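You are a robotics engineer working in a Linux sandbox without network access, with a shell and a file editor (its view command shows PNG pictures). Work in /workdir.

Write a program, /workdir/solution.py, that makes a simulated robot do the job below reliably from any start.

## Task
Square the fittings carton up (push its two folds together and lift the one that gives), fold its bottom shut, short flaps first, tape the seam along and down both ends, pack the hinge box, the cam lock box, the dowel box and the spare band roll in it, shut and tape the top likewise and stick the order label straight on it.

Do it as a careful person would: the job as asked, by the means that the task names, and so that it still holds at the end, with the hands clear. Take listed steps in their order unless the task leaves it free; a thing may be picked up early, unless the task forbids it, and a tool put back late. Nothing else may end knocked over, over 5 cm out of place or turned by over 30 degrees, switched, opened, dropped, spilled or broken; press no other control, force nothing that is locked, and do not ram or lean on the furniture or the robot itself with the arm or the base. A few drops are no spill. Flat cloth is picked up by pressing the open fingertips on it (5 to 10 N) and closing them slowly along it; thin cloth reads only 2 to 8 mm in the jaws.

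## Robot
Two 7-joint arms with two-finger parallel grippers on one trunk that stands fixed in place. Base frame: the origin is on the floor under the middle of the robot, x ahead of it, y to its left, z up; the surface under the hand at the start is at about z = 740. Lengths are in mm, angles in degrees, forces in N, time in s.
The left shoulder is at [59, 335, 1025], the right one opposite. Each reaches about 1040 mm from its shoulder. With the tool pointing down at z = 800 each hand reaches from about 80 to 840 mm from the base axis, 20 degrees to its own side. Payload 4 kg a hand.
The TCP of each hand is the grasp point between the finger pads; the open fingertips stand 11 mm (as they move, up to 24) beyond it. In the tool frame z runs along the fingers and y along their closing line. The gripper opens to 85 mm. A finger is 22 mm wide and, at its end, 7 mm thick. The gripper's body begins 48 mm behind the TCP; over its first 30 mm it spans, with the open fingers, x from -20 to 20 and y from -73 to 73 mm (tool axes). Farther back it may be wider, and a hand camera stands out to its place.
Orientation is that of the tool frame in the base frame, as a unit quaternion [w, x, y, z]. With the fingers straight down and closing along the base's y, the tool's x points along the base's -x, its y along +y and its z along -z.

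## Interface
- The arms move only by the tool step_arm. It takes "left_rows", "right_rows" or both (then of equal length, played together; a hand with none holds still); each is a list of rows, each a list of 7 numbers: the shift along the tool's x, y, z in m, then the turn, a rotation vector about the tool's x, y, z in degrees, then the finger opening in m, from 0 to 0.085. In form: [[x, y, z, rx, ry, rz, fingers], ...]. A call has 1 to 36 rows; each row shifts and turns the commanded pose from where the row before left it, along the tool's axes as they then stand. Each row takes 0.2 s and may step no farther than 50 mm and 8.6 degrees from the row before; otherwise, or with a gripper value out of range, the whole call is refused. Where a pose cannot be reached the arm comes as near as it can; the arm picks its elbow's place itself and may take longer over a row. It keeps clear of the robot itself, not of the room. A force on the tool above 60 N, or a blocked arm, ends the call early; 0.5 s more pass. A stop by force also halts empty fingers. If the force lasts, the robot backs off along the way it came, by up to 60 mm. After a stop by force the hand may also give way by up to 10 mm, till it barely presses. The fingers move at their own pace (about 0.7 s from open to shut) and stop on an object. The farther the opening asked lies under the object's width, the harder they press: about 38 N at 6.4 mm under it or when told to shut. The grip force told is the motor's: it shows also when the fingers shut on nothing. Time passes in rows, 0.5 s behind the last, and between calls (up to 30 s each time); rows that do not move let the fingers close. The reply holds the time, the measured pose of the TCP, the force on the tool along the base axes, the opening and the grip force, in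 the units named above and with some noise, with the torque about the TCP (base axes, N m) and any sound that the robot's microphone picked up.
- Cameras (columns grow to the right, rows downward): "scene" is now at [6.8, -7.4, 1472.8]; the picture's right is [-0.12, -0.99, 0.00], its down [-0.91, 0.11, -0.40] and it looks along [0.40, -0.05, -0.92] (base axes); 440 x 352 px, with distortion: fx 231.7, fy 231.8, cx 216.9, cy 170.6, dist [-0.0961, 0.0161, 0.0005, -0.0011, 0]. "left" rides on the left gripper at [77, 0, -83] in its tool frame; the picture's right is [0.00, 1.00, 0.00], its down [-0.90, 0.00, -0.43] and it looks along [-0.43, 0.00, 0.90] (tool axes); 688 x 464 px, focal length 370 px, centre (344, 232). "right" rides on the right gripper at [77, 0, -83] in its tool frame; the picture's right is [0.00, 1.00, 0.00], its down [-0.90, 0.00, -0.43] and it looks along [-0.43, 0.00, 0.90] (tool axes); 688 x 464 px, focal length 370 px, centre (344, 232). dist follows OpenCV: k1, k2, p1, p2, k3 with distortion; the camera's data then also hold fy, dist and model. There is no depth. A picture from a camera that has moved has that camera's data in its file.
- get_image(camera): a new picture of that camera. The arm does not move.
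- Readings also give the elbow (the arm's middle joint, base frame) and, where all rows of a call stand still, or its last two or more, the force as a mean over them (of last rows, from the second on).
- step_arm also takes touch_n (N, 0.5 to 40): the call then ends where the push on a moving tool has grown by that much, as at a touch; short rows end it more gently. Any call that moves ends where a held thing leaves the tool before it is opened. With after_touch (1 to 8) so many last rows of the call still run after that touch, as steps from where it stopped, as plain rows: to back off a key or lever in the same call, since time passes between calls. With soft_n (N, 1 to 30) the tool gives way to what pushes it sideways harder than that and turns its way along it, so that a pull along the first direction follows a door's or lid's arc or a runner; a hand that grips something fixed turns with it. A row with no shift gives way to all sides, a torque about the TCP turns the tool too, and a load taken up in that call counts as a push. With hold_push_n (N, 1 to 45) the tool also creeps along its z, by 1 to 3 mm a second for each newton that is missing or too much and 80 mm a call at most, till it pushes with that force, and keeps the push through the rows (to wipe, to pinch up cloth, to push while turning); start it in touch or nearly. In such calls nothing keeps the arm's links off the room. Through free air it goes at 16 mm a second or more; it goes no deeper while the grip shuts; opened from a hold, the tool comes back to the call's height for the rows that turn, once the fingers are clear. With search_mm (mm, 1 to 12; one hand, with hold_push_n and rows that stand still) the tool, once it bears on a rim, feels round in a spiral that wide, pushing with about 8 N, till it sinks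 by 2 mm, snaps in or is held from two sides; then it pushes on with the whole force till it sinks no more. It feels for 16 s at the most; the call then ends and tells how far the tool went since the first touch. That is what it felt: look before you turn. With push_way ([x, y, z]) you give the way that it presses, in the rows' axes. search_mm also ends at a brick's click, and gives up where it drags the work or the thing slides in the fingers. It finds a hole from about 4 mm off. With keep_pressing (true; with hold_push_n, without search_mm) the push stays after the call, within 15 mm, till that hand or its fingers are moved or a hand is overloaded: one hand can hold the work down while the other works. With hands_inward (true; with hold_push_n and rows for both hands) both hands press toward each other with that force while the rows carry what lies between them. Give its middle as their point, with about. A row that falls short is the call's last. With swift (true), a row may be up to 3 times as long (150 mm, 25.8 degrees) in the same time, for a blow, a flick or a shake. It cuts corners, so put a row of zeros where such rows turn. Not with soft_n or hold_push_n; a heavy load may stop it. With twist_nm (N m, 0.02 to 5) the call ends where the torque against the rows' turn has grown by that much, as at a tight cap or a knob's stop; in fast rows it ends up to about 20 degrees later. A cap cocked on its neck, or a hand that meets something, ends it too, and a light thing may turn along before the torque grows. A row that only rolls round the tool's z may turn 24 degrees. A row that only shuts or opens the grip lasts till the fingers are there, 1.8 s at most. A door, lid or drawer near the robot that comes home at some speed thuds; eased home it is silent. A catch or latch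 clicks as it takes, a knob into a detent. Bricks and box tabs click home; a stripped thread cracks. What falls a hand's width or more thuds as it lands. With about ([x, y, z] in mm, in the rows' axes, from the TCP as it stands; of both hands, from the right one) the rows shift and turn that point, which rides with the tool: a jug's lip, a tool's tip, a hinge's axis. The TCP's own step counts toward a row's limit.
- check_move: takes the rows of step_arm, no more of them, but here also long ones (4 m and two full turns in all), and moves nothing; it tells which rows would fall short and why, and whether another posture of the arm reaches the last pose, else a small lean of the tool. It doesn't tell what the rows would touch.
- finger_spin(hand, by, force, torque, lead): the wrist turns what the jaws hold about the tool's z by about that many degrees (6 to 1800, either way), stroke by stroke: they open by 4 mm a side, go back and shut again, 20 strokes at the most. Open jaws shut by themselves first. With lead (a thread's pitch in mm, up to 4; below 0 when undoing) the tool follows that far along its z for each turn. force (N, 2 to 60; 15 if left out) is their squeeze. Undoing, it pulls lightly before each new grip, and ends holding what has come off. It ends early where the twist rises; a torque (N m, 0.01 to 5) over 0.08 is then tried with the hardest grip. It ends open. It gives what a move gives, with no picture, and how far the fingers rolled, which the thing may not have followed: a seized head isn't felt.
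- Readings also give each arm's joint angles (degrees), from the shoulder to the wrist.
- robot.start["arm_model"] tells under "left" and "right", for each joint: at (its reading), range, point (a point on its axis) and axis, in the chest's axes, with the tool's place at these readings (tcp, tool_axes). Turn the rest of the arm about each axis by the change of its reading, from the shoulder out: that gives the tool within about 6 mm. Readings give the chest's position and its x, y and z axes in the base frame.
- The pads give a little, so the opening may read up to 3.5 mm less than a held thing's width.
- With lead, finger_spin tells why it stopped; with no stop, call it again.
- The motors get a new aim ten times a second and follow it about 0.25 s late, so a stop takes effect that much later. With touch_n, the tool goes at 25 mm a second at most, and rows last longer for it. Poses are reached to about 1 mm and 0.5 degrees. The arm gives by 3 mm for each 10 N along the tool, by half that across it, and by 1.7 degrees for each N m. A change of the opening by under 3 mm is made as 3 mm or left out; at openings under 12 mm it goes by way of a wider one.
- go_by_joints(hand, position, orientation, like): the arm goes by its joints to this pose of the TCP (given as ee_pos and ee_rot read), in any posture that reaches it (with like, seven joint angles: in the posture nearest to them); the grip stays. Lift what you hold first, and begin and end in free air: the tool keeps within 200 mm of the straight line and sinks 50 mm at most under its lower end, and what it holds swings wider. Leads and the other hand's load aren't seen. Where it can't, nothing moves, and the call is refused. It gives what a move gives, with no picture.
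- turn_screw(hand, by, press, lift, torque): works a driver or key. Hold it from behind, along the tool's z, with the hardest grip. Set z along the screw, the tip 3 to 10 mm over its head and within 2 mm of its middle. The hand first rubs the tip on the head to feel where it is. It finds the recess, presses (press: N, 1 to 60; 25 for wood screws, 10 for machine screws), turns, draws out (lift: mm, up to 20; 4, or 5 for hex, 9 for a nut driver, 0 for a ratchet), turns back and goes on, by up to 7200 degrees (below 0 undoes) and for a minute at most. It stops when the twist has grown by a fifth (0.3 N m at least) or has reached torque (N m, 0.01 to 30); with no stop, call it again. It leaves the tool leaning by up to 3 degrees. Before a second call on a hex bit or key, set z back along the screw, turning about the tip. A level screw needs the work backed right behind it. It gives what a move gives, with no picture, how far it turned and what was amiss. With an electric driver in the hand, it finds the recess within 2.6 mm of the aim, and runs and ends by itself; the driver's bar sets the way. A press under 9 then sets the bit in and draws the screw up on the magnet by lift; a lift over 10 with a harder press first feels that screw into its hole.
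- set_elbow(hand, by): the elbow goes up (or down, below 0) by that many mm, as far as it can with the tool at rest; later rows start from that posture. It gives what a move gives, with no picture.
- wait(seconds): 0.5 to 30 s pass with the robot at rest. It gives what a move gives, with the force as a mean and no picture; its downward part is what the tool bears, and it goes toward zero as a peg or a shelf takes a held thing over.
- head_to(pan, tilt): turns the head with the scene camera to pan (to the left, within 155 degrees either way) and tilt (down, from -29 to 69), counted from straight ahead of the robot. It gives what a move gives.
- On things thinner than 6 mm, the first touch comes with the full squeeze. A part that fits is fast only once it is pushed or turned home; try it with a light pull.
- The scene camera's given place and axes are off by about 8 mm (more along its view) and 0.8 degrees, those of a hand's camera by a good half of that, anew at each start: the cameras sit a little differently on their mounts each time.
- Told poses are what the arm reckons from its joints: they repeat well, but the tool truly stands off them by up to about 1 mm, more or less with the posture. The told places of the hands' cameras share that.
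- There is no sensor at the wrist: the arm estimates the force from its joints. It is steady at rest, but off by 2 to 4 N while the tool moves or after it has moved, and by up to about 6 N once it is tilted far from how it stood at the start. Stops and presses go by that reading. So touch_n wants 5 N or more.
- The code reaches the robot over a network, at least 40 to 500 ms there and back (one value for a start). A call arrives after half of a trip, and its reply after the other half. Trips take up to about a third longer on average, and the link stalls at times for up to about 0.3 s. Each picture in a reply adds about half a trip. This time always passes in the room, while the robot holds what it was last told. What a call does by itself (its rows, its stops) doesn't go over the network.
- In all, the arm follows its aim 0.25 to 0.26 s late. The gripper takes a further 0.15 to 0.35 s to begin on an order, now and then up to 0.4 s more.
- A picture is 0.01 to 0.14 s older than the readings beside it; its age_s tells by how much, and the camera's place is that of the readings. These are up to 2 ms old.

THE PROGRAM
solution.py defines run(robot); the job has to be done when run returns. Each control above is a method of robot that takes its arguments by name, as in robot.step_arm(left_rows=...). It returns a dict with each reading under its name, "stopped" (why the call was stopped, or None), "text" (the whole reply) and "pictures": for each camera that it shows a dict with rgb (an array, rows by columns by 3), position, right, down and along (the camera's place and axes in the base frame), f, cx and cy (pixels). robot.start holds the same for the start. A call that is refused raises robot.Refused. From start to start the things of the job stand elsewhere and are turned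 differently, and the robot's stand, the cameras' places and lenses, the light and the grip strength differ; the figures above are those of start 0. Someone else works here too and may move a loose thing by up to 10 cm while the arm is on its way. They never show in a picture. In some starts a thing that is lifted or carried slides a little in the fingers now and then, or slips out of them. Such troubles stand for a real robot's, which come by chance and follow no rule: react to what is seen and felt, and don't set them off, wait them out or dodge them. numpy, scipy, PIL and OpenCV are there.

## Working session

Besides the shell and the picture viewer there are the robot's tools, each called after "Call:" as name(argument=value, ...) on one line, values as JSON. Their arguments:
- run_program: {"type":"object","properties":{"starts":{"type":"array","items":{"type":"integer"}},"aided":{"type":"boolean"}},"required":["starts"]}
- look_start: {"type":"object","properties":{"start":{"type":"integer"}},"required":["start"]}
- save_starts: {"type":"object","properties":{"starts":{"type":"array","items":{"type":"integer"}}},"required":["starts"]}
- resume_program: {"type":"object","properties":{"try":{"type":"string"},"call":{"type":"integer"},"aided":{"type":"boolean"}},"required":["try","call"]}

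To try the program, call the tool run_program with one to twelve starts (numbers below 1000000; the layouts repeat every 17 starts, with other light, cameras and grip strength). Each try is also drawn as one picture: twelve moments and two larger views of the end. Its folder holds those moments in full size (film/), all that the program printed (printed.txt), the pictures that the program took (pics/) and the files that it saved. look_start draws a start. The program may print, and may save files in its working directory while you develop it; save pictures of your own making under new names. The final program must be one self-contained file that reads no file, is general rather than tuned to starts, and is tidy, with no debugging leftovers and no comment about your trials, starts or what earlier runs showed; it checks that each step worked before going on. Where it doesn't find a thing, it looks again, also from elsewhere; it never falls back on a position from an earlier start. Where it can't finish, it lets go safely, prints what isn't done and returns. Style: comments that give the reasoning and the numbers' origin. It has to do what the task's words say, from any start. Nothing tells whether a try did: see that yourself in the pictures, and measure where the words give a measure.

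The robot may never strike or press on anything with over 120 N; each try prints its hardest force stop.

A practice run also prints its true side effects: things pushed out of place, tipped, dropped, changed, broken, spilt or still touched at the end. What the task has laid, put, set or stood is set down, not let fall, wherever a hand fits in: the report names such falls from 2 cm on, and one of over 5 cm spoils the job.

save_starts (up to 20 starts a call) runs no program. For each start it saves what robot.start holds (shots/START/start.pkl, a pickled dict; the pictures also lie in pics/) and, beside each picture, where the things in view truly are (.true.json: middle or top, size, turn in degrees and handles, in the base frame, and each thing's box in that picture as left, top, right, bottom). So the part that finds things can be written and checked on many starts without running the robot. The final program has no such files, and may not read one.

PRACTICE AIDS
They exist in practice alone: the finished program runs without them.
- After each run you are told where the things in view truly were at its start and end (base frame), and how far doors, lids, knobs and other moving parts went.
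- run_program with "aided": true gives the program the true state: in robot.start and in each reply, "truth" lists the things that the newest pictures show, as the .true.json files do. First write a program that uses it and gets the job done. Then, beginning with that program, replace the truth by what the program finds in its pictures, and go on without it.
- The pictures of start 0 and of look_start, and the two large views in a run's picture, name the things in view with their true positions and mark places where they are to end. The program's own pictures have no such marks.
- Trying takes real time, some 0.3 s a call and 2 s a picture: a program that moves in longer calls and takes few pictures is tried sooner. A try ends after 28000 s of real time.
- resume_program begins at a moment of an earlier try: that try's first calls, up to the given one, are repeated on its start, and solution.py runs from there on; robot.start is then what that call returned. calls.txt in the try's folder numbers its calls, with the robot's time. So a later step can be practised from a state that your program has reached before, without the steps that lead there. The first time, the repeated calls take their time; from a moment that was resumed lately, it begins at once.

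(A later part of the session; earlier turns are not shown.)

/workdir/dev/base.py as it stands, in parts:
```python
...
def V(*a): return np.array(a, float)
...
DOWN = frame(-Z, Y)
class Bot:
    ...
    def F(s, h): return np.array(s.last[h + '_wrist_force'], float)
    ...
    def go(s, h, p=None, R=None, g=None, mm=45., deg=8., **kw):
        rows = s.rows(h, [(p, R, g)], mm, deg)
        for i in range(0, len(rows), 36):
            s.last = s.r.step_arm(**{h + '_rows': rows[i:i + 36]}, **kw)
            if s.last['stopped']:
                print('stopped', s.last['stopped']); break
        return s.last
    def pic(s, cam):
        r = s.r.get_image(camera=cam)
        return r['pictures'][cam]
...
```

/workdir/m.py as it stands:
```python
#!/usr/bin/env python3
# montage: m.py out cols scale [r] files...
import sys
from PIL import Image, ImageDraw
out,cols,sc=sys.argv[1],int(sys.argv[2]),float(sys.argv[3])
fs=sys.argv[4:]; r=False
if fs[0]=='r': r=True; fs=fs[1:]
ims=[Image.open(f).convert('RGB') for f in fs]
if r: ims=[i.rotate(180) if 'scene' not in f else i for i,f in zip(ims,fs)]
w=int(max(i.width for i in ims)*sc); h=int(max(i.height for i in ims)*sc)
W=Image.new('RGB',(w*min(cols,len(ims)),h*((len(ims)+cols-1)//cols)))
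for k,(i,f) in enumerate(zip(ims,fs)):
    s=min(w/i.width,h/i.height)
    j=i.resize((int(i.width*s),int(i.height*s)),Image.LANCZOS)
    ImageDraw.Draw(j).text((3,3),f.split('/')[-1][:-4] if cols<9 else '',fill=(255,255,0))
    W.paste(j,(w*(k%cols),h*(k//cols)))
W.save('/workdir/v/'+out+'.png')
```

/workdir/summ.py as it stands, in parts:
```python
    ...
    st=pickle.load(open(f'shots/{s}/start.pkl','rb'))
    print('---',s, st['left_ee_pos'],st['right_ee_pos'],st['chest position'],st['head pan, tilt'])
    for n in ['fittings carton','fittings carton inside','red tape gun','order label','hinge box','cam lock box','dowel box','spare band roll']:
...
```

View /workdir/v/a.png

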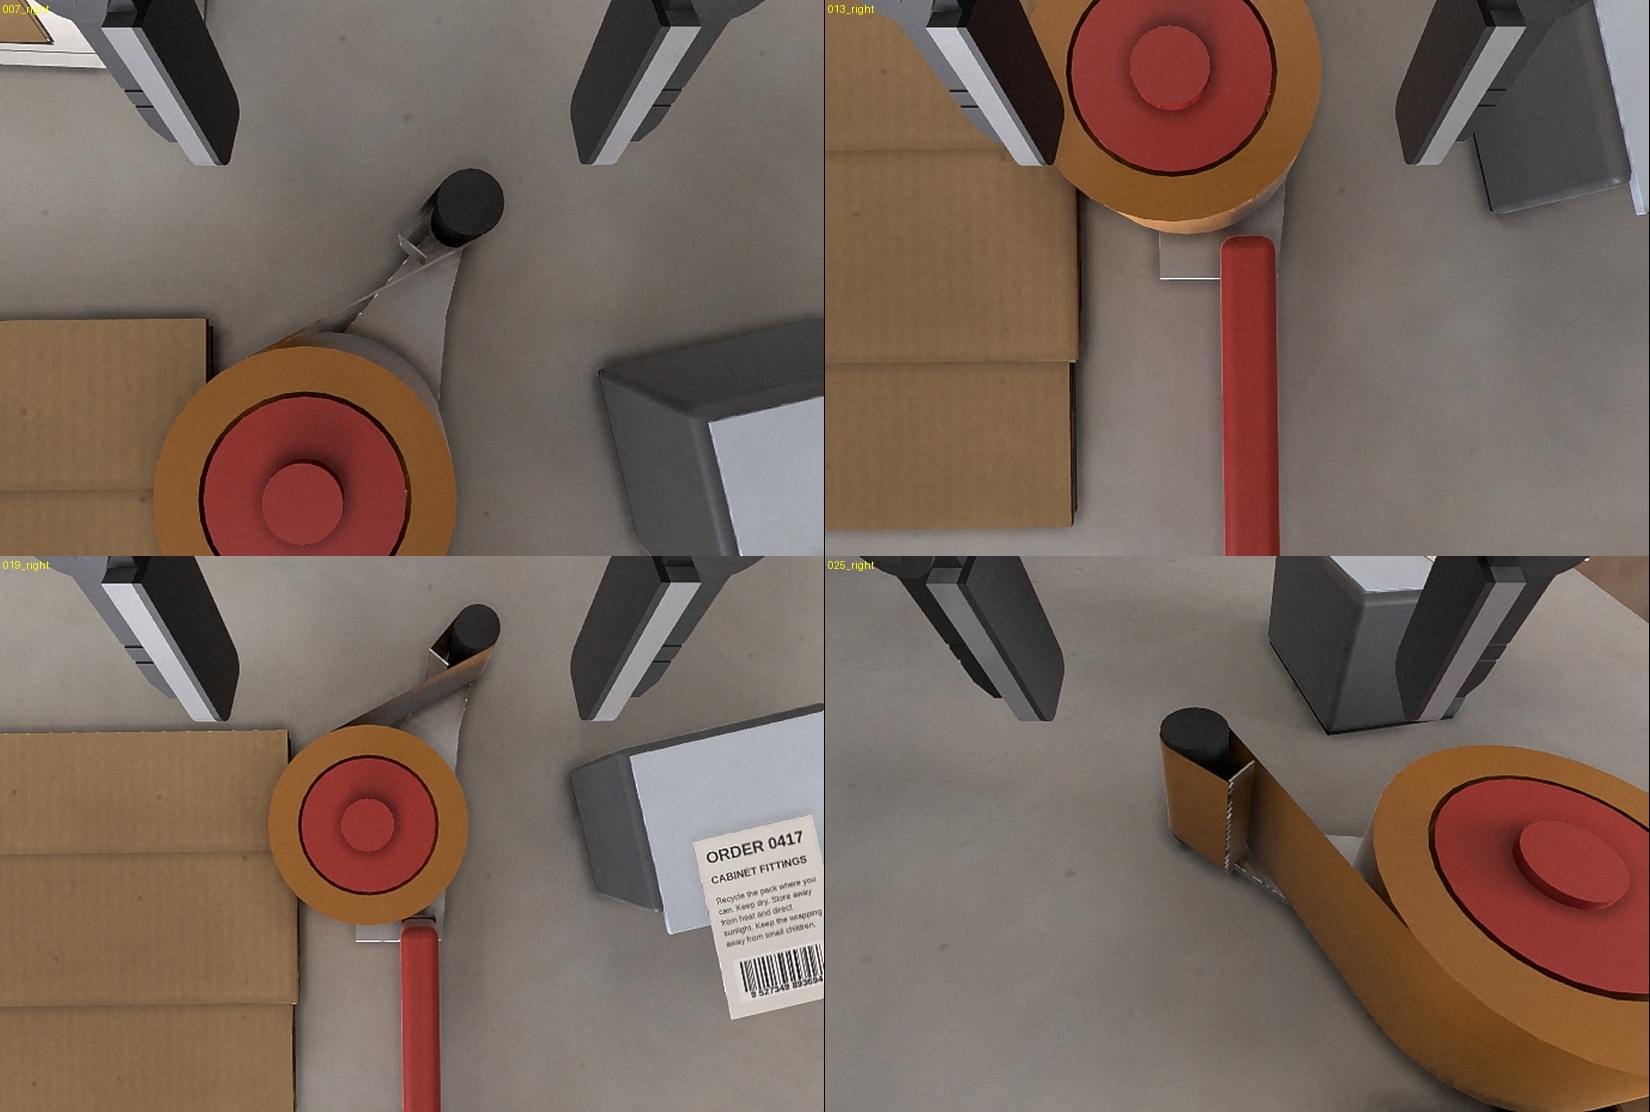

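View /workdir/v/b.png

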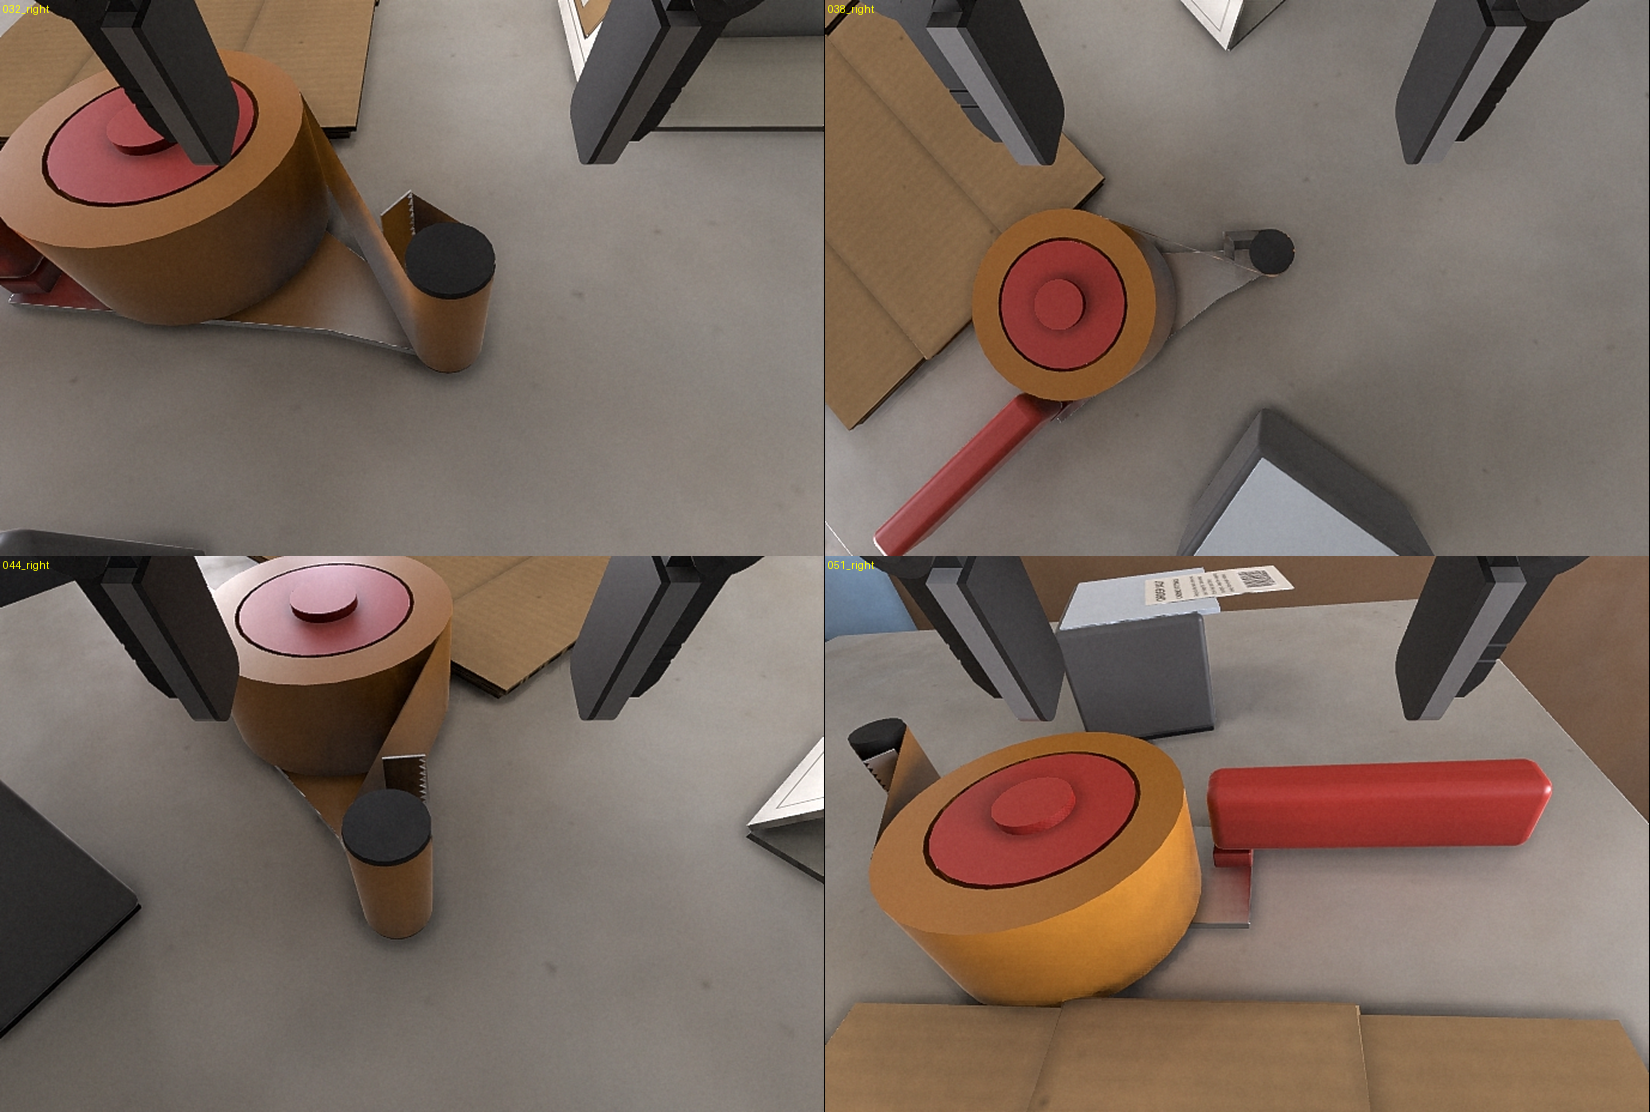

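```bash
cd /workdir; cat > ut.py <<'E'
import json, numpy as np, cv2
from PIL import Image
def load(path):
    path=path.replace('.png','')
    d=json.load(open(path+'.json'))
    p={k:(np.array(v,float) if isinstance(v,list) else v) for k,v in d.items()}
    p['rgb']=np.array(Image.open(path+'.png').convert('RGB'))
    return p
def proj(p,P):
    d=np.asarray(P,float)-p['position']
    z=d@p['along']; x=d@p['right']/z; y=d@p['down']/z
    if 'dist' in p:
        k1,k2,p1,p2,k3=p['dist']; r=x*x+y*y; g=1+k1*r+k2*r*r+k3*r**3
        x,y=x*g+2*p1*x*y+p2*(r+2*x*x), y*g+p1*(r+2*y*y)+2*p2*x*y
    return np.stack([p['cx']+p['f']*x,p['cy']+p.get('fy',p['f'])*y],-1)
def ray(p,u,v):
    d=p['along']+p['right']*(u-p['cx'])/p['f']+p['down']*(v-p['cy'])/p['f']
    return d/np.linalg.norm(d)
def atz(p,u,v,z):
    d=ray(p,u,v); return p['position']+d*(z-p['position'][2])/d[2]
def tri(obs):
    A=np.zeros((3,3));b=np.zeros(3)
    for p,u,v in obs:
        d=ray(p,u,v);M=np.eye(3)-np.outer(d,d);A+=M;b+=M@p['position']
    return np.linalg.solve(A,b)
def ortho(p,z,x0,x1,y0,y1,s=3,grid=10):
    # picture: up = +x, left = +y
    xs=np.arange(x1,x0,-1/s); ys=np.arange(y1,y0,-1/s)
    Yg,Xg=np.meshgrid(ys,xs)
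    uv=proj(p,np.stack([Xg,Yg,np.full_like(Xg,z)],-1)).astype(np.float32)
    im=cv2.remap(p['rgb'],uv[...,0],uv[...,1],cv2.INTER_CUBIC)
    if grid:
        o=im.copy()
        for x in range(int(np.ceil(x0/grid))*grid,int(x1),grid):
            cv2.line(o,(0,int((x1-x)*s)),(im.shape[1],int((x1-x)*s)),(0,255,255),1)
        for y in range(int(np.ceil(y0/grid))*grid,int(y1),grid):
            cv2.line(o,(int((y1-y)*s),0),(int((y1-y)*s),im.shape[0]),(0,255,255),1)
        im=cv2.addWeighted(im,.8,o,.2,0)
        for x in range(int(np.ceil(x0/grid))*grid,int(x1),grid):
            cv2.putText(im,str(x),(0,int((x1-x)*s)),0,.35,(255,255,0))
        for y in range(int(np.ceil(y0/grid))*grid,int(y1),grid*2):
            cv2.putText(im,str(y),(int((y1-y)*s),10),0,.35,(255,255,0))
    return im
def save(n,*ims):
    h=max(i.shape[0] for i in ims)
    Image.fromarray(np.hstack([np.pad(i,((0,h-i.shape[0]),(0,4),(0,0))) for i in ims])).save(f'/workdir/v/{n}.png')
E
python3 -c "
from ut import *
P='runs/003_start0/pics/'
a=load(P+'019_right');b=load(P+'007_right');c=load(P+'038_right');d=load(P+'013_right')
save('a',ortho(a,792,330,670,-380,-230),ortho(b,792,330,670,-380,-230),ortho(c,792,330,670,-380,-230),ortho(d,787,330,670,-380,-230))
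save('b',ortho(a,792,590,670,-390,-320,7),ortho(b,792,590,670,-390,-320,7),ortho(c,792,590,670,-390,-320,7))
"
```

```text
(no output)
```

View /workdir/v/a.png

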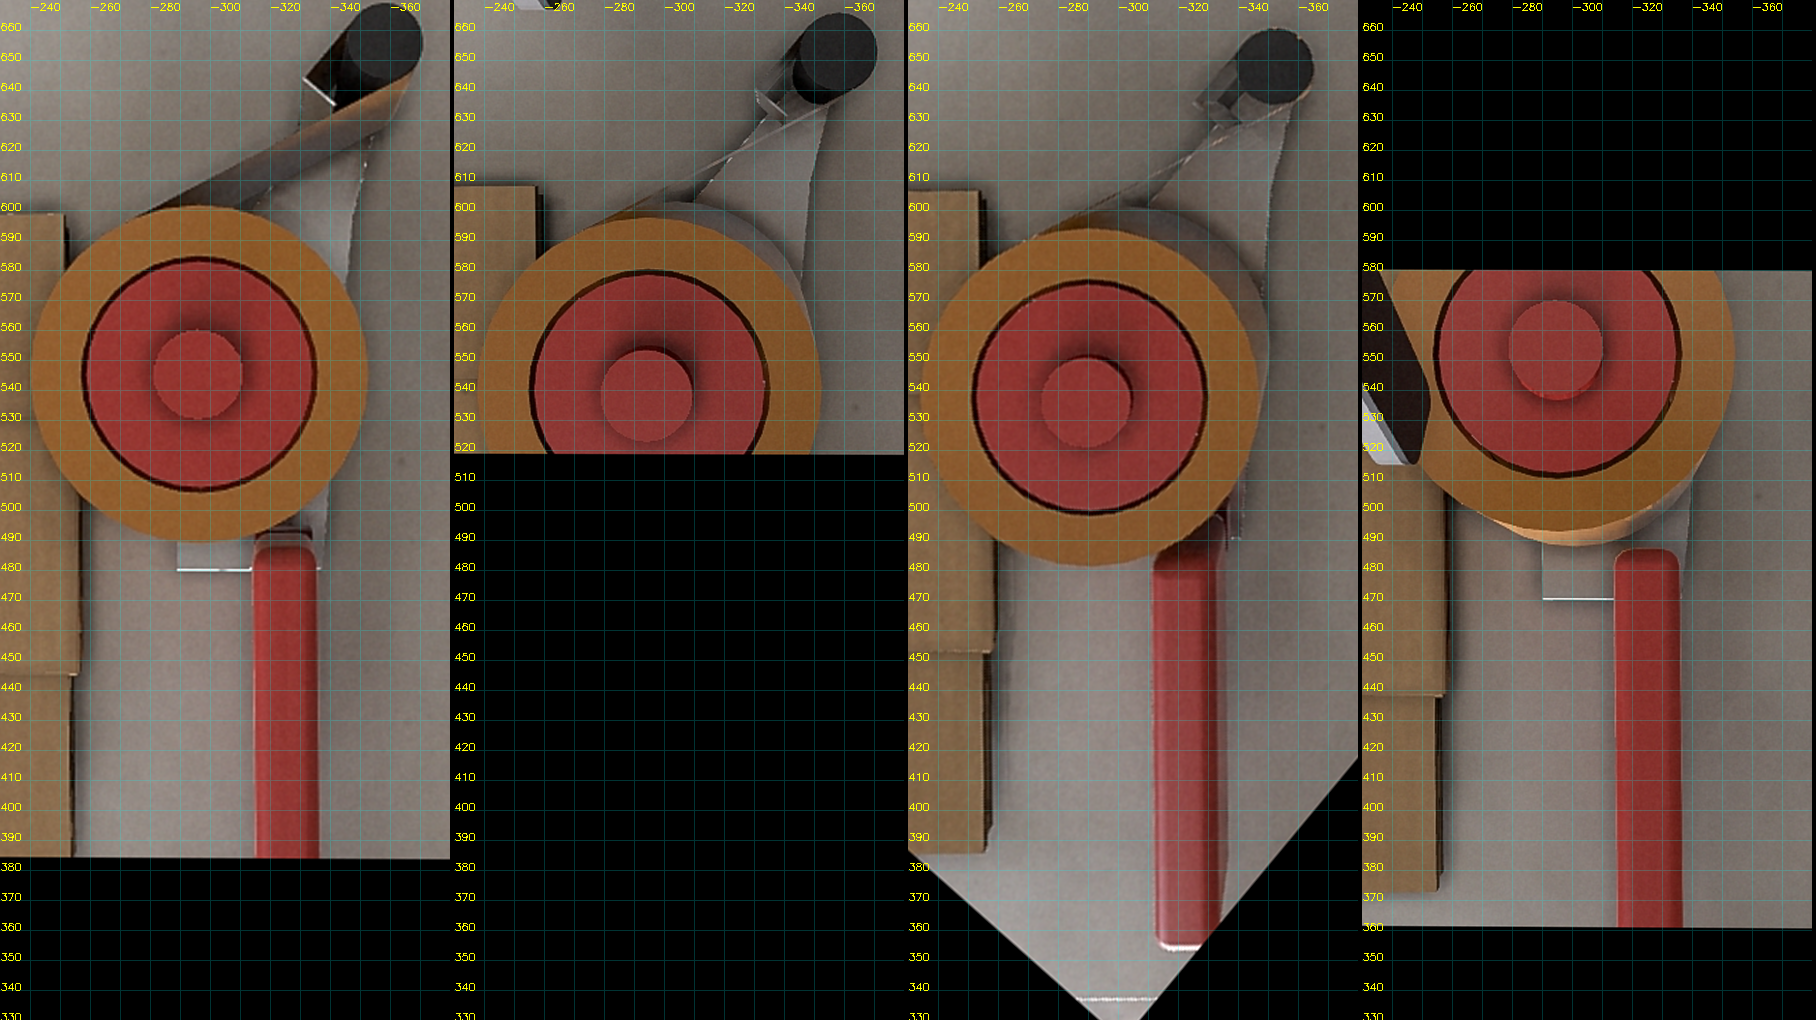

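View /workdir/v/b.png

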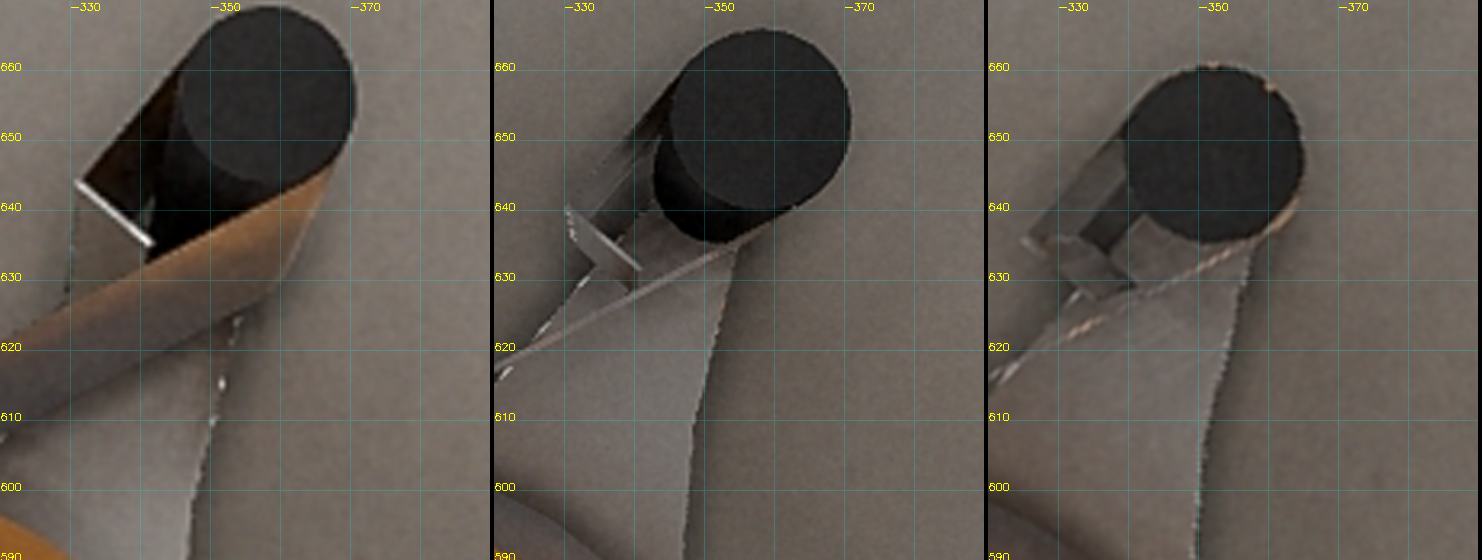

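```bash
cd /workdir; cat > dev/e1.py <<'E'
def run(robot):
    b = Bot(robot)
    def st(tag,h='right'):
        r=b.last; print(tag, r['time_s'], b.p(h), b.F(h), r[h+'_opening'], r[h+'_grip_force'], r['stopped'])
    def raw(rows,h='right',**kw):
        b.last=robot.step_arm(**{h+'_rows':rows},**kw)
    b.go('left', b.p('left') + V(0, 150, 0))
    b.go('right', V(700,-60,900), DOWN, 0); st('a')
    raw([[0]*7]*3); st('zero')
    raw([[0]*7]*3); st('zero')
    raw([[0,0,.04,0,0,0,0]]*3); st('down120')
    raw([[0]*7]*3); st('zero')
    raw([[0,0,.005,0,0,0,0]]*8,touch_n=6); st('touch'); print(b.last['text'])
    raw([[0]*7]*3); st('zero')
    raw([[0,0,.003,0,0,0,0]]*1); st('press3')
    raw([[0]*7]*3); st('zero')
    raw([[0]*7]*3); st('zero')
    raw([[0,0,.003,0,0,0,0]]*1); st('press3')
    raw([[0]*7]*3); st('zero')
    raw([[0,0,-.003,0,0,0,0]]*1); st('-3')
    raw([[0,0,-.003,0,0,0,0]]*1); st('-3')
    raw([[0,0,-.003,0,0,0,0]]*1); st('-3')
    raw([[0,0,-.003,0,0,0,0]]*1); st('-3')
    for g in (.02,.04,.06,.085):
        raw([[0,0,-.01,0,0,0,g]]*1+[[0,0,0,0,0,0,g]]*3); st('up')
        raw([[0,0,.005,0,0,0,g]]*8,touch_n=6); st('touch %g'%g)
        raw([[0,0,0,0,0,0,g]]*3); st('zero')
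    raw([[0,0,-.03,0,0,0,0]]*2); st('up')
    raw([[0,0,.005,0,0,0,0]]*20,hold_push_n=10); st('hold'); print(b.last['text'])
    raw([[0]*7]*3); st('zero')
    raw([[0,0,-.03,0,0,0,0]]*5); st('up')
    b.pic('right')
    print(robot.check_move(right_rows=[[0,0,0,0,90,0,0],[0,0,.5,0,0,0,0]])['text'])
    print(robot.head_to(pan=0,tilt=55)['text'])
E
cat dev/base.py dev/e1.py > solution.py
```

```text
(no output)
```

Call:
run_program(starts=[5])

```text
start 5: the program ran to its end; ended at 53 s after 36 calls; force stops 0; side effects: none; picture: runs/004_start5/film.png
truly, at the start (base frame, mm): fittings carton middle [515.0, 65.0, 742.0], turned -90.0 degrees; hinge box middle [670.0, 341.0, 757.0], turned -20.0 degrees; fittings carton inside top [473.0, 65.0, 818.0], turned -90.0 degrees; cam lock box middle [541.0, 293.0, 755.0], turned 177.0 degrees; dowel box middle [457.0, 289.0, 756.0], turned 104.0 degrees; spare band roll middle [473.0, 387.0, 751.0], turned -56.0 degrees; order label middle [552.0, -450.0, 815.0], turned -90.0 degrees; fittings carton back bottom flap middle [429.0, -85.0, 751.0], turned to 0.0 degrees (shut 90.0, open 0.0); fittings carton back wall middle [515.0, -85.0, 751.0], turned to 178.0 degrees (shut 90.0, open 0.0); fittings carton front bottom flap middle [429.0, 65.0, 742.0], turned to 0.0 degrees (shut 90.0, open 0.0); fittings carton back top flap middle [601.0, -85.0, 751.0], turned to 0.0 degrees (shut 90.0, open 0.0); fittings carton left bottom flap middle [433.0, 100.0, 748.0], turned to 0.0 degrees (shut 90.0, open 0.0); fittings carton left wall middle [515.0, 100.0, 748.0], turned to 2.0 degrees (shut 90.0, open 0.0); fittings carton front top flap middle [601.0, 65.0, 742.0], turned to 0.0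 degrees (shut 90.0, open 0.0); fittings carton left top flap middle [597.0, 100.0, 748.0], turned to 0.0 degrees (shut 90.0, open 0.0); red tape gun middle [538.0, -295.0, 769.0], turned 0.0 degrees
truly, at the end (base frame, mm): fittings carton middle [515.0, 65.0, 742.0], turned -90.0 degrees; hinge box middle [670.0, 341.0, 757.0], turned -20.0 degrees; fittings carton inside top [473.0, 65.0, 818.0], turned -90.0 degrees; cam lock box middle [541.0, 293.0, 755.0], turned 177.0 degrees; dowel box middle [457.0, 289.0, 756.0], turned 104.0 degrees; spare band roll middle [473.0, 387.0, 751.0], turned -56.0 degrees; order label middle [552.0, -450.0, 815.0], turned -90.0 degrees; carton leaflet middle [849.0, -30.0, 873.0], turned -90.0 degrees; fittings carton back top flap middle [601.0, -85.0, 751.0], turned to 0.0 degrees (shut 90.0, open 0.0); fittings carton front top flap middle [601.0, 65.0, 742.0], turned to 0.0 degrees (shut 90.0, open 0.0); fittings carton back wall middle [515.0, -85.0, 751.0], turned to 178.0 degrees (shut 90.0, open 0.0); fittings carton left top flap middle [597.0, 100.0, 748.0], turned to 0.0 degrees (shut 90.0, open 0.0); fittings carton left wall middle [515.0, 100.0, 748.0], turned to 2.0 degrees (shut 90.0, open 0.0); red tape gun middle [538.0, -295.0, 769.0], turned 0.0 degrees; fittings carton back bottom flap middle [429.0, -85.0, 751.0], turned to 0.0 degrees (shut 90.0, open 0.0); fittings carton front bottom flap middle [429.0, 65.0, 742.0], turned to 0.0 degrees (shut 90.0, open 0.0)
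truly, parts that move: fittings carton back bottom flap turns from 90 (shut) to 0 (open) degrees: 0 at the start, 0 to 0 on the way, 0 at the end; fittings carton back wall turns from 90 (shut) to 0 (open) degrees: 178 at the start, 178 to 178 on the way, 178 at the end; fittings carton front bottom flap turns from 90 (shut) to 0 (open) degrees: 0 at the start, 0 to 0 on the way, 0 at the end; fittings carton back top flap turns from 90 (shut) to 0 (open) degrees: 0 at the start, 0 to 0 on the way, 0 at the end; fittings carton left bottom flap turns from 90 (shut) to 0 (open) degrees: 0 at the start, 0 to 0 on the way, 0 at the end; fittings carton left wall turns from 90 (shut) to 0 (open) degrees: 2 at the start, 2 to 2 on the way, 2 at the end; fittings carton front top flap turns from 90 (shut) to 0 (open) degrees: 0 at the start, 0 to 0 on the way, 0 at the end; fittings carton left top flap turns from 90 (shut) to 0 (open) degrees: 0 at the start, 0 to 0 on the way, 0 at the end
ed in row 5 (right hand): the force on the tool changed by as much as was asked; the commanded pose now lies on the row's line, as far along as the tool got
zero 36.4 [699.7 -59.  758.1] [-0.1  0.4  1.2] 60.1 0.2 None
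up 38.0 [700.  -59.3 767.7] [-0.8 -0.1  0.4] 84.8 0.1 None
touch 0.085 40.0 [700.2 -59.3 750.1] [-0.6 -0.8  2. ] 84.8 0.9 stopped in row 6 (right hand): the force on the tool changed by as much as was asked; the commanded pose now lies on the row's line, as far along as the tool got
zero 41.4 [700.3 -59.2 750.1] [ 0.  -0.6  1.4] 84.8 0.3 None
up 43.0 [699.7 -59.8 809.9] [-0.1 -0.2  0.1] 0.0 33.1 None
hold 47.8 [699.9 -59.9 762.9] [-8.7 -4.4 22.5] 0.0 33.2 None
time_s: 47.8
left_ee_pos: [461.6, 435.0, 1024.3]
left_ee_rot: [0.002, 0.001, 1.0, 0.0]
left_wrist_force: [1.5, 0.0, 1.0]
left_wrist_torque: [0.11, 0.37, 0.17]
left_opening: 85.3
left_grip_force: 0.1
left_joint angles: [-58.0, 30.3, -68.2, 90.3, 28.5, 78.8, 167.0]
left_elbow: [161.9, 510.9, 1391.0]
right_ee_pos: [699.9, -59.9, 762.9]
right_ee_rot: [0.001, -0.002, 1.0, 0.0]
right_wrist_force: [-8.7, -4.4, 22.5]
right_wrist_torque: [-0.05, 0.5, 0.19]
right_opening: 0.0
right_grip_force: 33.2
right_joint angles: [18.0, 71.3, -17.8, 37.2, 17.6, 73.1, 151.0]
right_elbow: [440.1, -212.1, 1162.1]
right joints allow a turn about the tool's z of: [350.0, -30.0]
chest position: [-0.8, 0.0, 1024.7]
chest axes: [[1.0, 0.0, 0.0007], [0.0, 1.0, 0.0], [-0.0007, 0.0, 1.0]]
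head pan, tilt: [-2.1, 54.1]
zero 49.2 [699.9 -59.9 762.9] [-8.7 -4.3 22.5] 0.0 33.1 None
up 50.9 [699.3 -59.9 897.8] [ 0.7  0.5 -0.5] 0.0 33.5 None
right hand would fall short: row 1, 2 (row 1: joint 4 at its end (1 is at the shoulder); short by 1.0 mm and 86.0 degrees; another posture of the arm reaches the last pose)
time_s: 52.9
left_ee_pos: [462.1, 435.1, 1024.0]
left_ee_rot: [0.001, 0.001, 1.0, 0.0]
left_wrist_force: [1.5, 0.0, 0.4]
left_wrist_torque: [-0.07, 0.35, -0.11]
left_opening: 85.3
left_grip_force: 0.0
left_joint angles: [-58.0, 30.3, -68.2, 90.3, 28.5, 78.8, 167.0]
left_elbow: [161.9, 510.9, 1391.0]
right_ee_pos: [699.5, -59.9, 897.4]
right_ee_rot: [0.001, -0.002, 1.0, -0.001]
right_wrist_force: [0.7, 0.4, 0.0]
right_wrist_torque: [-0.09, 0.05, 0.05]
right_opening: 0.0
right_grip_force: 34.0
right_joint angles: [19.4, 65.4, -18.5, 25.2, 16.9, 90.5, 153.1]
right_elbow: [421.8, -209.0, 1202.1]
chest position: [-0.2, -0.0, 1024.8]
chest axes: [[1.0, 0.0, 0.0], [0.0, 1.0, 0.0], [0.0, 0.0, 1.0]]
head pan, tilt: [0.0, 55.0]
```

```bash
cd /workdir; grep -v -E '^(left_|right_|chest|head|time_s)' runs/004_start5/printed.txt | cut -c1-220 | head -32
```

```text
a 3.6 [700.2 -59.4 900.4] [-0.2  0.6  0.4] 0.0 35.4 None
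zero 4.9 [699.8 -59.8 900.4] [-0.5  0.8 -0.3] 0.0 36.5 None
zero 6.3 [699.8 -59.8 900.3] [-0.6  0.7 -0.4] 0.0 35.9 None
down120 7.7 [700.5 -59.6 782.1] [0.7 0.6 1.6] 0.0 36.3 None
zero 9.0 [699.8 -59.2 780.5] [0.6 0.6 0.3] 0.0 35.8 None
touch 11.0 [699.8 -59.9 763.1] [-1.2  0.3  1.6] 0.0 36.0 stopped in row 6 (right hand): the force on the tool changed by as much as was asked; the commanded pose now lies on the row's line, as far along as the tool got
right joints allow a turn about the tool's z of: [350.0, -30.0]
stopped in row 6 (right hand): the force on the tool changed by as much as was asked; the commanded pose now lies on the row's line, as far along as the tool got
zero 12.3 [699.9 -59.6 763.1] [-0.9  0.7  0.7] 0.0 35.9 None
press3 13.3 [699.9 -59.6 763.1] [-2.4  0.1  4.5] 0.0 36.1 None
zero 14.6 [699.9 -59.6 763.1] [-2.5  0.   4.7] 0.0 36.2 None
zero 16.0 [699.9 -59.6 763.1] [-2.4  0.   4.7] 0.0 36.2 None
press3 17.0 [699.9 -59.6 763.1] [-4.1 -0.9  8.5] 0.0 36.0 None
zero 18.3 [699.9 -59.6 763. ] [-4.1 -0.8  8.8] 0.0 35.9 None
-3 19.3 [700.  -59.6 763.1] [-2.6 -0.1  5.1] 0.0 35.8 None
-3 20.3 [699.9 -59.6 763.1] [-0.7  0.8  1.3] 0.0 36.7 None
-3 21.3 [699.9 -59.7 766.6] [-1.8  0.8  0. ] 0.0 36.5 None
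-3 22.2 [700.2 -59.8 769.2] [-1.8  0.5 -0.7] 0.0 36.1 None
up 23.8 [699.5 -60.  778.7] [-0.3  1.4  0.7] 19.9 0.1 None
touch 0.02 25.7 [699.7 -59.4 763.6] [-0.7 -0.1  1.3] 19.9 0.1 stopped in row 6 (right hand): the force on the tool changed by as much as was asked; the commanded pose now lies on the row's line, as far along as the tool 
zero 27.1 [699.8 -59.2 763.6] [-0.4  0.3  0.6] 19.9 0.0 None
up 28.6 [700.  -60.2 773.2] [-0.5  0.5 -0.4] 39.9 0.1 None
touch 0.04 30.4 [699.7 -59.6 761.8] [-0.2 -0.6  1. ] 39.9 0.1 stopped in row 5 (right hand): the force on the tool changed by as much as was asked; the commanded pose now lies on the row's line, as far along as the tool 
zero 31.8 [699.8 -59.4 761.8] [ 0.1 -0.1  0.3] 39.9 0.1 None
up 33.3 [699.6 -59.8 771.2] [0.1 0.2 0. ] 60.1 0.1 None
touch 0.06 35.1 [699.6 -59.2 758.1] [-0.3  0.1  1.8] 60.1 0.1 stopped in row 5 (right hand): the force on the tool changed by as much as was asked; the commanded pose now lies on the row's line, as far along as the tool 
zero 36.4 [699.7 -59.  758.1] [-0.1  0.4  1.2] 60.1 0.2 None
up 38.0 [700.  -59.3 767.7] [-0.8 -0.1  0.4] 84.8 0.1 None
touch 0.085 40.0 [700.2 -59.3 750.1] [-0.6 -0.8  2. ] 84.8 0.9 stopped in row 6 (right hand): the force on the tool changed by as much as was asked; the commanded pose now lies on the row's line, as far along as the tool
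zero 41.4 [700.3 -59.2 750.1] [ 0.  -0.6  1.4] 84.8 0.3 None
up 43.0 [699.7 -59.8 809.9] [-0.1 -0.2  0.1] 0.0 33.1 None
hold 47.8 [699.9 -59.9 762.9] [-8.7 -4.4 22.5] 0.0 33.2 None
```

```bash
cd /workdir
cat > dev/base.py <<'E'
import math
import numpy as np
import cv2
from scipy.spatial.transform import Rotation as Rot

L, R_ = 'left', 'right'
def V(*a): return np.array(a, float)
def unit(v):
    v = np.asarray(v, float); return v / np.linalg.norm(v)
def q2R(q): return Rot.from_quat([q[1], q[2], q[3], q[0]]).as_matrix()
def R2q(R):
    x, y, z, w = Rot.from_matrix(R).as_quat(); return [float(w), float(x), float(y), float(z)]
def rot(axis, deg): return Rot.from_rotvec(unit(axis) * math.radians(deg)).as_matrix()
def sind(a): return math.sin(math.radians(a))
def cosd(a): return math.cos(math.radians(a))
X, Y, Z = np.eye(3)
def frame(z, y=None, x=None):
    z = unit(z)
    if y is not None:
        y = unit(np.asarray(y, float) - z * (z @ y)); x = np.cross(y, z)
    else:
        x = unit(np.asarray(x, float) - z * (z @ x)); y = np.cross(z, x)
    return np.column_stack([x, y, z])
DOWN = frame(-Z, Y)
def tip_len(g): return float(np.interp(g, [0, 20, 40, 60, 85], [23, 23.5, 21.8, 18, 10.3]))
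LOG = open('log.txt', 'w')
def log(*a):
    print(*[np.round(x, 1) if isinstance(x, (np.ndarray, float)) else x for x in a], file=LOG, flush=True)

class Bot:
    def __init__(s, robot):
        s.r = robot; s.last = robot.start; s.n = 0
        s.grip = {h: min(85., s.last[h + '_opening']) for h in (L, R_)}
        s.cmd = {}
        for h in (L, R_): s.sync(h)
    def p(s, h): return np.array(s.last[h + '_ee_pos'], float)
    def R(s, h): return q2R(s.last[h + '_ee_rot'])
    def F(s, h): return np.array(s.last[h + '_wrist_force'], float)
    def T(s, h): return np.array(s.last[h + '_wrist_torque'], float)
    def q(s, h): return np.array(s.last[h + '_joint angles'], float)
    def sync(s, h): s.cmd[h] = (s.p(h), s.R(h))
    def call(s, name, **kw):
        s.last = getattr(s.r, name)(**kw); s.n += 1
        if s.last['stopped']: log('  call', s.n, 'stopped:', s.last['stopped'][:150])
        return s.last
    def move(s, ways, mm=40., deg=7., hold=0, **kw):
        """ways: {hand: [(p, R, g), ...]} of equal length."""
        rows = {h: [] for h in ways}
        cur = {h: (*s.cmd[h], s.grip[h]) for h in ways}
        for k in range(len(next(iter(ways.values())))):
            seg, n = {}, 1
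            for h in ways:
                w = tuple(ways[h][k]) + (None,) * 2
                new = tuple(c if v is None else v for c, v in zip(cur[h], w))
                d = np.asarray(new[0], float) - cur[h][0]
                rv = Rot.from_matrix(cur[h][1].T @ new[1]).as_rotvec()
                n = max(n, math.ceil(np.linalg.norm(d) / mm - 1e-6), math.ceil(np.degrees(np.linalg.norm(rv)) / deg - 1e-6))
                seg[h] = (d, rv, new)
            for h, (d, rv, new) in seg.items():
                for i in range(n):
                    Ri = cur[h][1] @ Rot.from_rotvec(rv * i / n).as_matrix()
                    rows[h].append([float(v) for v in (*(Ri.T @ d / n / 1000), *np.degrees(rv / n), new[2] / 1000)])
                cur[h] = (np.asarray(new[0], float), new[1], new[2])
        for h in ways:
            rows[h] += [[0.] * 6 + [cur[h][2] / 1000]] * hold
            s.cmd[h] = cur[h][:2]; s.grip[h] = cur[h][2]
        for i in range(0, len(next(iter(rows.values()))), 36):
            s.call('step_arm', **{h + '_rows': rows[h][i:i + 36] for h in rows}, **kw)
            if s.last['stopped']:
                for h in ways: s.sync(h)
                return False
        return True
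    def go(s, h, p=None, R=None, g=None, **kw): return s.move({h: [(p, R, g)]}, **kw)
    def go2(s, l, r, **kw): return s.move({L: [l], R_: [r]}, **kw)
    def jgo(s, h, p, R, like=None):
        kw = {} if like is None else {'like': [float(v) for v in like]}
        s.call('go_by_joints', hand=h, position=[float(v) for v in p], orientation=R2q(R), **kw)
        s.cmd[h] = (np.asarray(p, float), R)
    def pic(s, cam):
        return s.call('get_image', camera=cam)['pictures'][cam]
    def st(s, tag, hs=(L, R_)):
        for h in hs:
            er = np.degrees(Rot.from_matrix(s.R(h) @ s.cmd[h][1].T).as_rotvec())
            log(s.n, tag, h[0], s.p(h), 'err', s.p(h) - s.cmd[h][0], er, 'F', s.F(h), 'g', s.last[h + '_opening'], 'q', s.q(h).round().astype(int).tolist())
    def truth(s):
        t = s.last.get('truth', [])
        if isinstance(t, dict): t = t['things']
        return {x['name'].replace('fittings carton ', '').replace('fittings ', ''): x for x in t}
    def tt(s, tag=''):
        t = s.truth()
        c = t.get('carton')
        log(s.n, 'T', tag, c and (c['centre'], c['yaw'], c['tilt']), ' '.join('%s=%g' % (''.join(w[0] for w in n.split()) if 'back' not in n else 'K' + ''.join(w[0] for w in n.split()[1:]), x['now']) for n, x in sorted(t.items()) if 'now' in x))
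CAMP = V(77, 0, -83)
CAMR = np.column_stack([V(0, 1, 0), unit(V(-.9025, 0, -.4307)), unit(V(-.4307, 0, .9025))])
def cam_pose(eye, at, right):
    a = unit(np.asarray(at, float) - eye); r = unit(right - a * (a @ right))
    R = np.column_stack([r, np.cross(a, r), a]) @ CAMR.T
    return eye - R @ CAMP, R
def at_tip(p, R, g=0): return (np.asarray(p, float) - R[:, 2] * tip_len(g), R, g)
E
cat > dev/e1.py <<'E'
def run(robot):
    b = Bot(robot)
    b.call('head_to', pan=0, tilt=55)
    c = b.truth()['carton']; C = V(*c['centre'][:2], 740); u = V(cosd(c['yaw']), sind(c['yaw']), 0); a = np.cross(Z, u)
    RL = frame(-Z * cosd(35) + u * sind(35), y=-u)
    RR = frame(-Z, y=-u)
    b.go2(at_tip(C - 130 * u + 100 * Z, RL), at_tip(C + 277 * u + 100 * Z, RR))
    b.go2(at_tip(C - 130 * u + 8 * Z, RL), at_tip(C + 277 * u + 2 * Z, RR), mm=20, hold=2); b.st('down'); b.tt()
    b.go(L, *at_tip(C - 115 * u + 6 * Z, RL), mm=5); b.st('left in'); b.tt()
    b.go(R_, *at_tip(C + 255 * u + 2 * Z, RR), mm=3, touch_n=6); b.st('touch'); b.tt()
    b.pic('scene'); b.tt()
    p0 = b.p(R_)
    b.go(R_, p0 - 2 * u); b.st('press'); b.tt()
    p0 = p0 - 2 * u
    for th in (5, 10, 20, 30, 45, 60, 75, 90):
        b.go(R_, p0 + 150 * (cosd(th) - cosd(2)) * u + 150 * (sind(th) - sind(2)) * Z * (1 if th < 20 else .93), mm=8); b.st('arc%d' % th); b.tt()
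        if th in (20, 60, 90): b.pic('scene'); b.tt()
    b.go(R_, b.cmd[R_][0] + 60 * u, mm=8); b.st('off'); b.pic('scene'); b.tt()
    b.call('wait', seconds=10); b.pic('scene'); b.tt()
    log(b.last['truth'])
E
cat > mk.sh <<'E'
#!/bin/bash
cd /workdir; cat dev/base.py $(for f in "$@"; do echo dev/$f.py; done) > solution.py; python3 -m py_compile solution.py
E
chmod +x mk.sh; ./mk.sh e1
```

```text
(no output)
```

Call:
run_program(starts=[5], aided=true)

```text
start 5: the program crashed; ended at 10 s after 6 calls; force stops 0; side effects: pk carton left is still touched; picture: runs/005_start5/film.png
truly, at the start (base frame, mm): fittings carton middle [515.0, 65.0, 742.0], turned -90.0 degrees; hinge box middle [670.0, 341.0, 757.0], turned -20.0 degrees; fittings carton inside top [473.0, 65.0, 818.0], turned -90.0 degrees; cam lock box middle [541.0, 293.0, 755.0], turned 177.0 degrees; dowel box middle [457.0, 289.0, 756.0], turned 104.0 degrees; spare band roll middle [473.0, 387.0, 751.0], turned -56.0 degrees; order label middle [552.0, -450.0, 815.0], turned -90.0 degrees; fittings carton back bottom flap middle [429.0, -85.0, 751.0], turned to 0.0 degrees (shut 90.0, open 0.0); fittings carton back wall middle [515.0, -85.0, 751.0], turned to 178.0 degrees (shut 90.0, open 0.0); fittings carton front bottom flap middle [429.0, 65.0, 742.0], turned to 0.0 degrees (shut 90.0, open 0.0); fittings carton back top flap middle [601.0, -85.0, 751.0], turned to 0.0 degrees (shut 90.0, open 0.0); fittings carton left bottom flap middle [433.0, 100.0, 748.0], turned to 0.0 degrees (shut 90.0, open 0.0); fittings carton left wall middle [515.0, 100.0, 748.0], turned to 2.0 degrees (shut 90.0, open 0.0); fittings carton front top flap middle [601.0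, 65.0, 742.0], turned to 0.0 degrees (shut 90.0, open 0.0); fittings carton left top flap middle [597.0, 100.0, 748.0], turned to 0.0 degrees (shut 90.0, open 0.0); red tape gun middle [538.0, -295.0, 769.0], turned 0.0 degrees
truly, at the end (base frame, mm): fittings carton middle [515.0, 70.0, 742.0], turned -90.0 degrees; hinge box middle [670.0, 341.0, 757.0], turned -20.0 degrees; fittings carton inside top [473.0, 70.0, 818.0], turned -90.0 degrees; cam lock box middle [541.0, 293.0, 755.0], turned 177.0 degrees; dowel box middle [457.0, 289.0, 756.0], turned 104.0 degrees; spare band roll middle [473.0, 387.0, 751.0], turned -56.0 degrees; order label middle [552.0, -450.0, 815.0], turned -90.0 degrees; fittings carton right wall middle [515.0, -115.0, 744.0], turned to 2.0 degrees (shut 90.0, open 0.0); fittings carton left wall middle [515.0, 105.0, 748.0], turned to 2.0 degrees (shut 90.0, open 0.0); red tape gun middle [538.0, -295.0, 769.0], turned 0.0 degrees; fittings carton right bottom flap middle [433.0, -115.0, 744.0], turned to -0.0 degrees (shut 90.0, open 0.0); fittings carton back wall middle [515.0, -80.0, 751.0], turned to 178.0 degrees (shut 90.0, open 0.0); fittings carton left top flap middle [598.0, 105.0, 748.0], turned to 0.0 degrees (shut 90.0, open 0.0); fittings carton left bottom flap middle [433.0, 105.0, 748.0], turned to 0.0 degrees (shut 90.0, open 0.0); fittings carton back top flap middle [602.0, -80.0, 751.0], turned to 0.0 degrees (shut 90.0, open 0.0); fittings carton back bottom flap middle [429.0, -80.0, 751.0], turned to 0.0 degrees (shut 90.0, open 0.0)
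truly, parts that move: fittings carton back bottom flap turns from 90 (shut) to 0 (open) degrees: 0 at the start, 0 to 0 on the way, 0 at the end; fittings carton back wall turns from 90 (shut) to 0 (open) degrees: 178 at the start, 178 to 178 on the way, 178 at the end; fittings carton front bottom flap turns from 90 (shut) to 0 (open) degrees: 0 at the start, 0 to 0 on the way, 0 at the end; fittings carton back top flap turns from 90 (shut) to 0 (open) degrees: 0 at the start, 0 to 0 on the way, 0 at the end; fittings carton left bottom flap turns from 90 (shut) to 0 (open) degrees: 0 at the start, 0 to 0 on the way, 0 at the end; fittings carton left wall turns from 90 (shut) to 0 (open) degrees: 2 at the start, 2 to 2 on the way, 2 at the end; fittings carton front top flap turns from 90 (shut) to 0 (open) degrees: 0 at the start, 0 to 0 on the way, 0 at the end; fittings carton left top flap turns from 90 (shut) to 0 (open) degrees: 0 at the start, 0 to 0 on the way, 0 at the end
Traceback (most recent call last):
  File "solution.py", line 111, in run
    p0 = b.p(R_)
  File "solution.py", line 36, in p
    def p(s, h): return np.array(s.last[h + '_ee_pos'], float)
                                 ~~~~~~^^^^^^^^^^^^^^^
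KeyError: 'right_ee_pos'
```

```bash
cd /workdir; cat > last.sh <<'E'
#!/bin/bash
ls -d /workdir/runs/* | sort | tail -${1:-1} | head -1
E
chmod +x last.sh; D=$(./last.sh); ls $D; cut -c1-230 $D/log.txt; ./m.py a 3 1.4 $(ls $D/pics/*scene.png | tail -6)
```

```text
calls.txt
film
film.png
log.txt
pics
printed.txt
solution.py
3 down l [514.7 208.2 766.4] err [-0.3  0.  -0.4] [-0.  -0.  -0.1] F [ 1.3 -0.7  0.5] g 0.0 q [-41, 68, -59, 103, 32, 35, 158]
3 down r [ 514.9 -212.2  765.5] err [-0.1 -0.2  0.5] [-0.1 -0.1  0.1] F [ 0.3 -0.1  0.5] g 0.0 q [5, 44, -14, 101, 17, 36, 150]
3 T  ([515.0, 65.0, 742.0], -90.0, 0) Kbf=0 Ktf=0 Kw=178 fbf=0 ftf=0 lbf=0 ltf=0 lw=2
4 left in l [515.1 193.  764. ] err [ 0.1 -0.2 -0.8] [ 0.1 -0.  -0.1] F [ 0.2 -0.3  0.3] g 0.0 q [-39, 68, -58, 103, 32, 34, 157]
4 left in r [ 514.9 -212.2  765.5] err [-0.1 -0.2  0.5] [-0.1 -0.1  0.1] F [ 0.2 -0.1  0.5] g 0.0 q [5, 44, -15, 101, 17, 36, 150]
4 T  ([515.0, 65.0, 742.0], -90.0, 0) Kbf=0 Ktf=0 Kw=178 fbf=0 ftf=0 lbf=0 ltf=0 lw=2
  call 5 stopped: stopped in row 7 (right hand): the force on the tool changed by as much as was asked; the commanded pose now lies on the row's line, as far along as t
5 touch l [515.9 195.8 764.8] err [ 0.9  2.6 -0. ] [0.2 0.  0.1] F [ 0.3 -1.1  0. ] g 0.0 q [-39, 68, -58, 103, 32, 34, 157]
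5 touch r [ 515.1 -201.7  765.9] err [0. 0. 0.] [0. 0. 0.] F [0.4 0.7 0.2] g 0.0 q [6, 45, -14, 100, 18, 37, 149]
5 T  ([515.0, 70.0, 742.0], -90.0, 0) Kbf=0 Ktf=0 Kw=178 fbf=0 ftf=0 lbf=0 ltf=0 lw=2
6 T  ([515.0, 70.0, 742.0], -90.0, 0) Kbf=0 Ktf=0 Kw=178 fbf=0 ftf=0 lbf=0 ltf=0 lw=2
```

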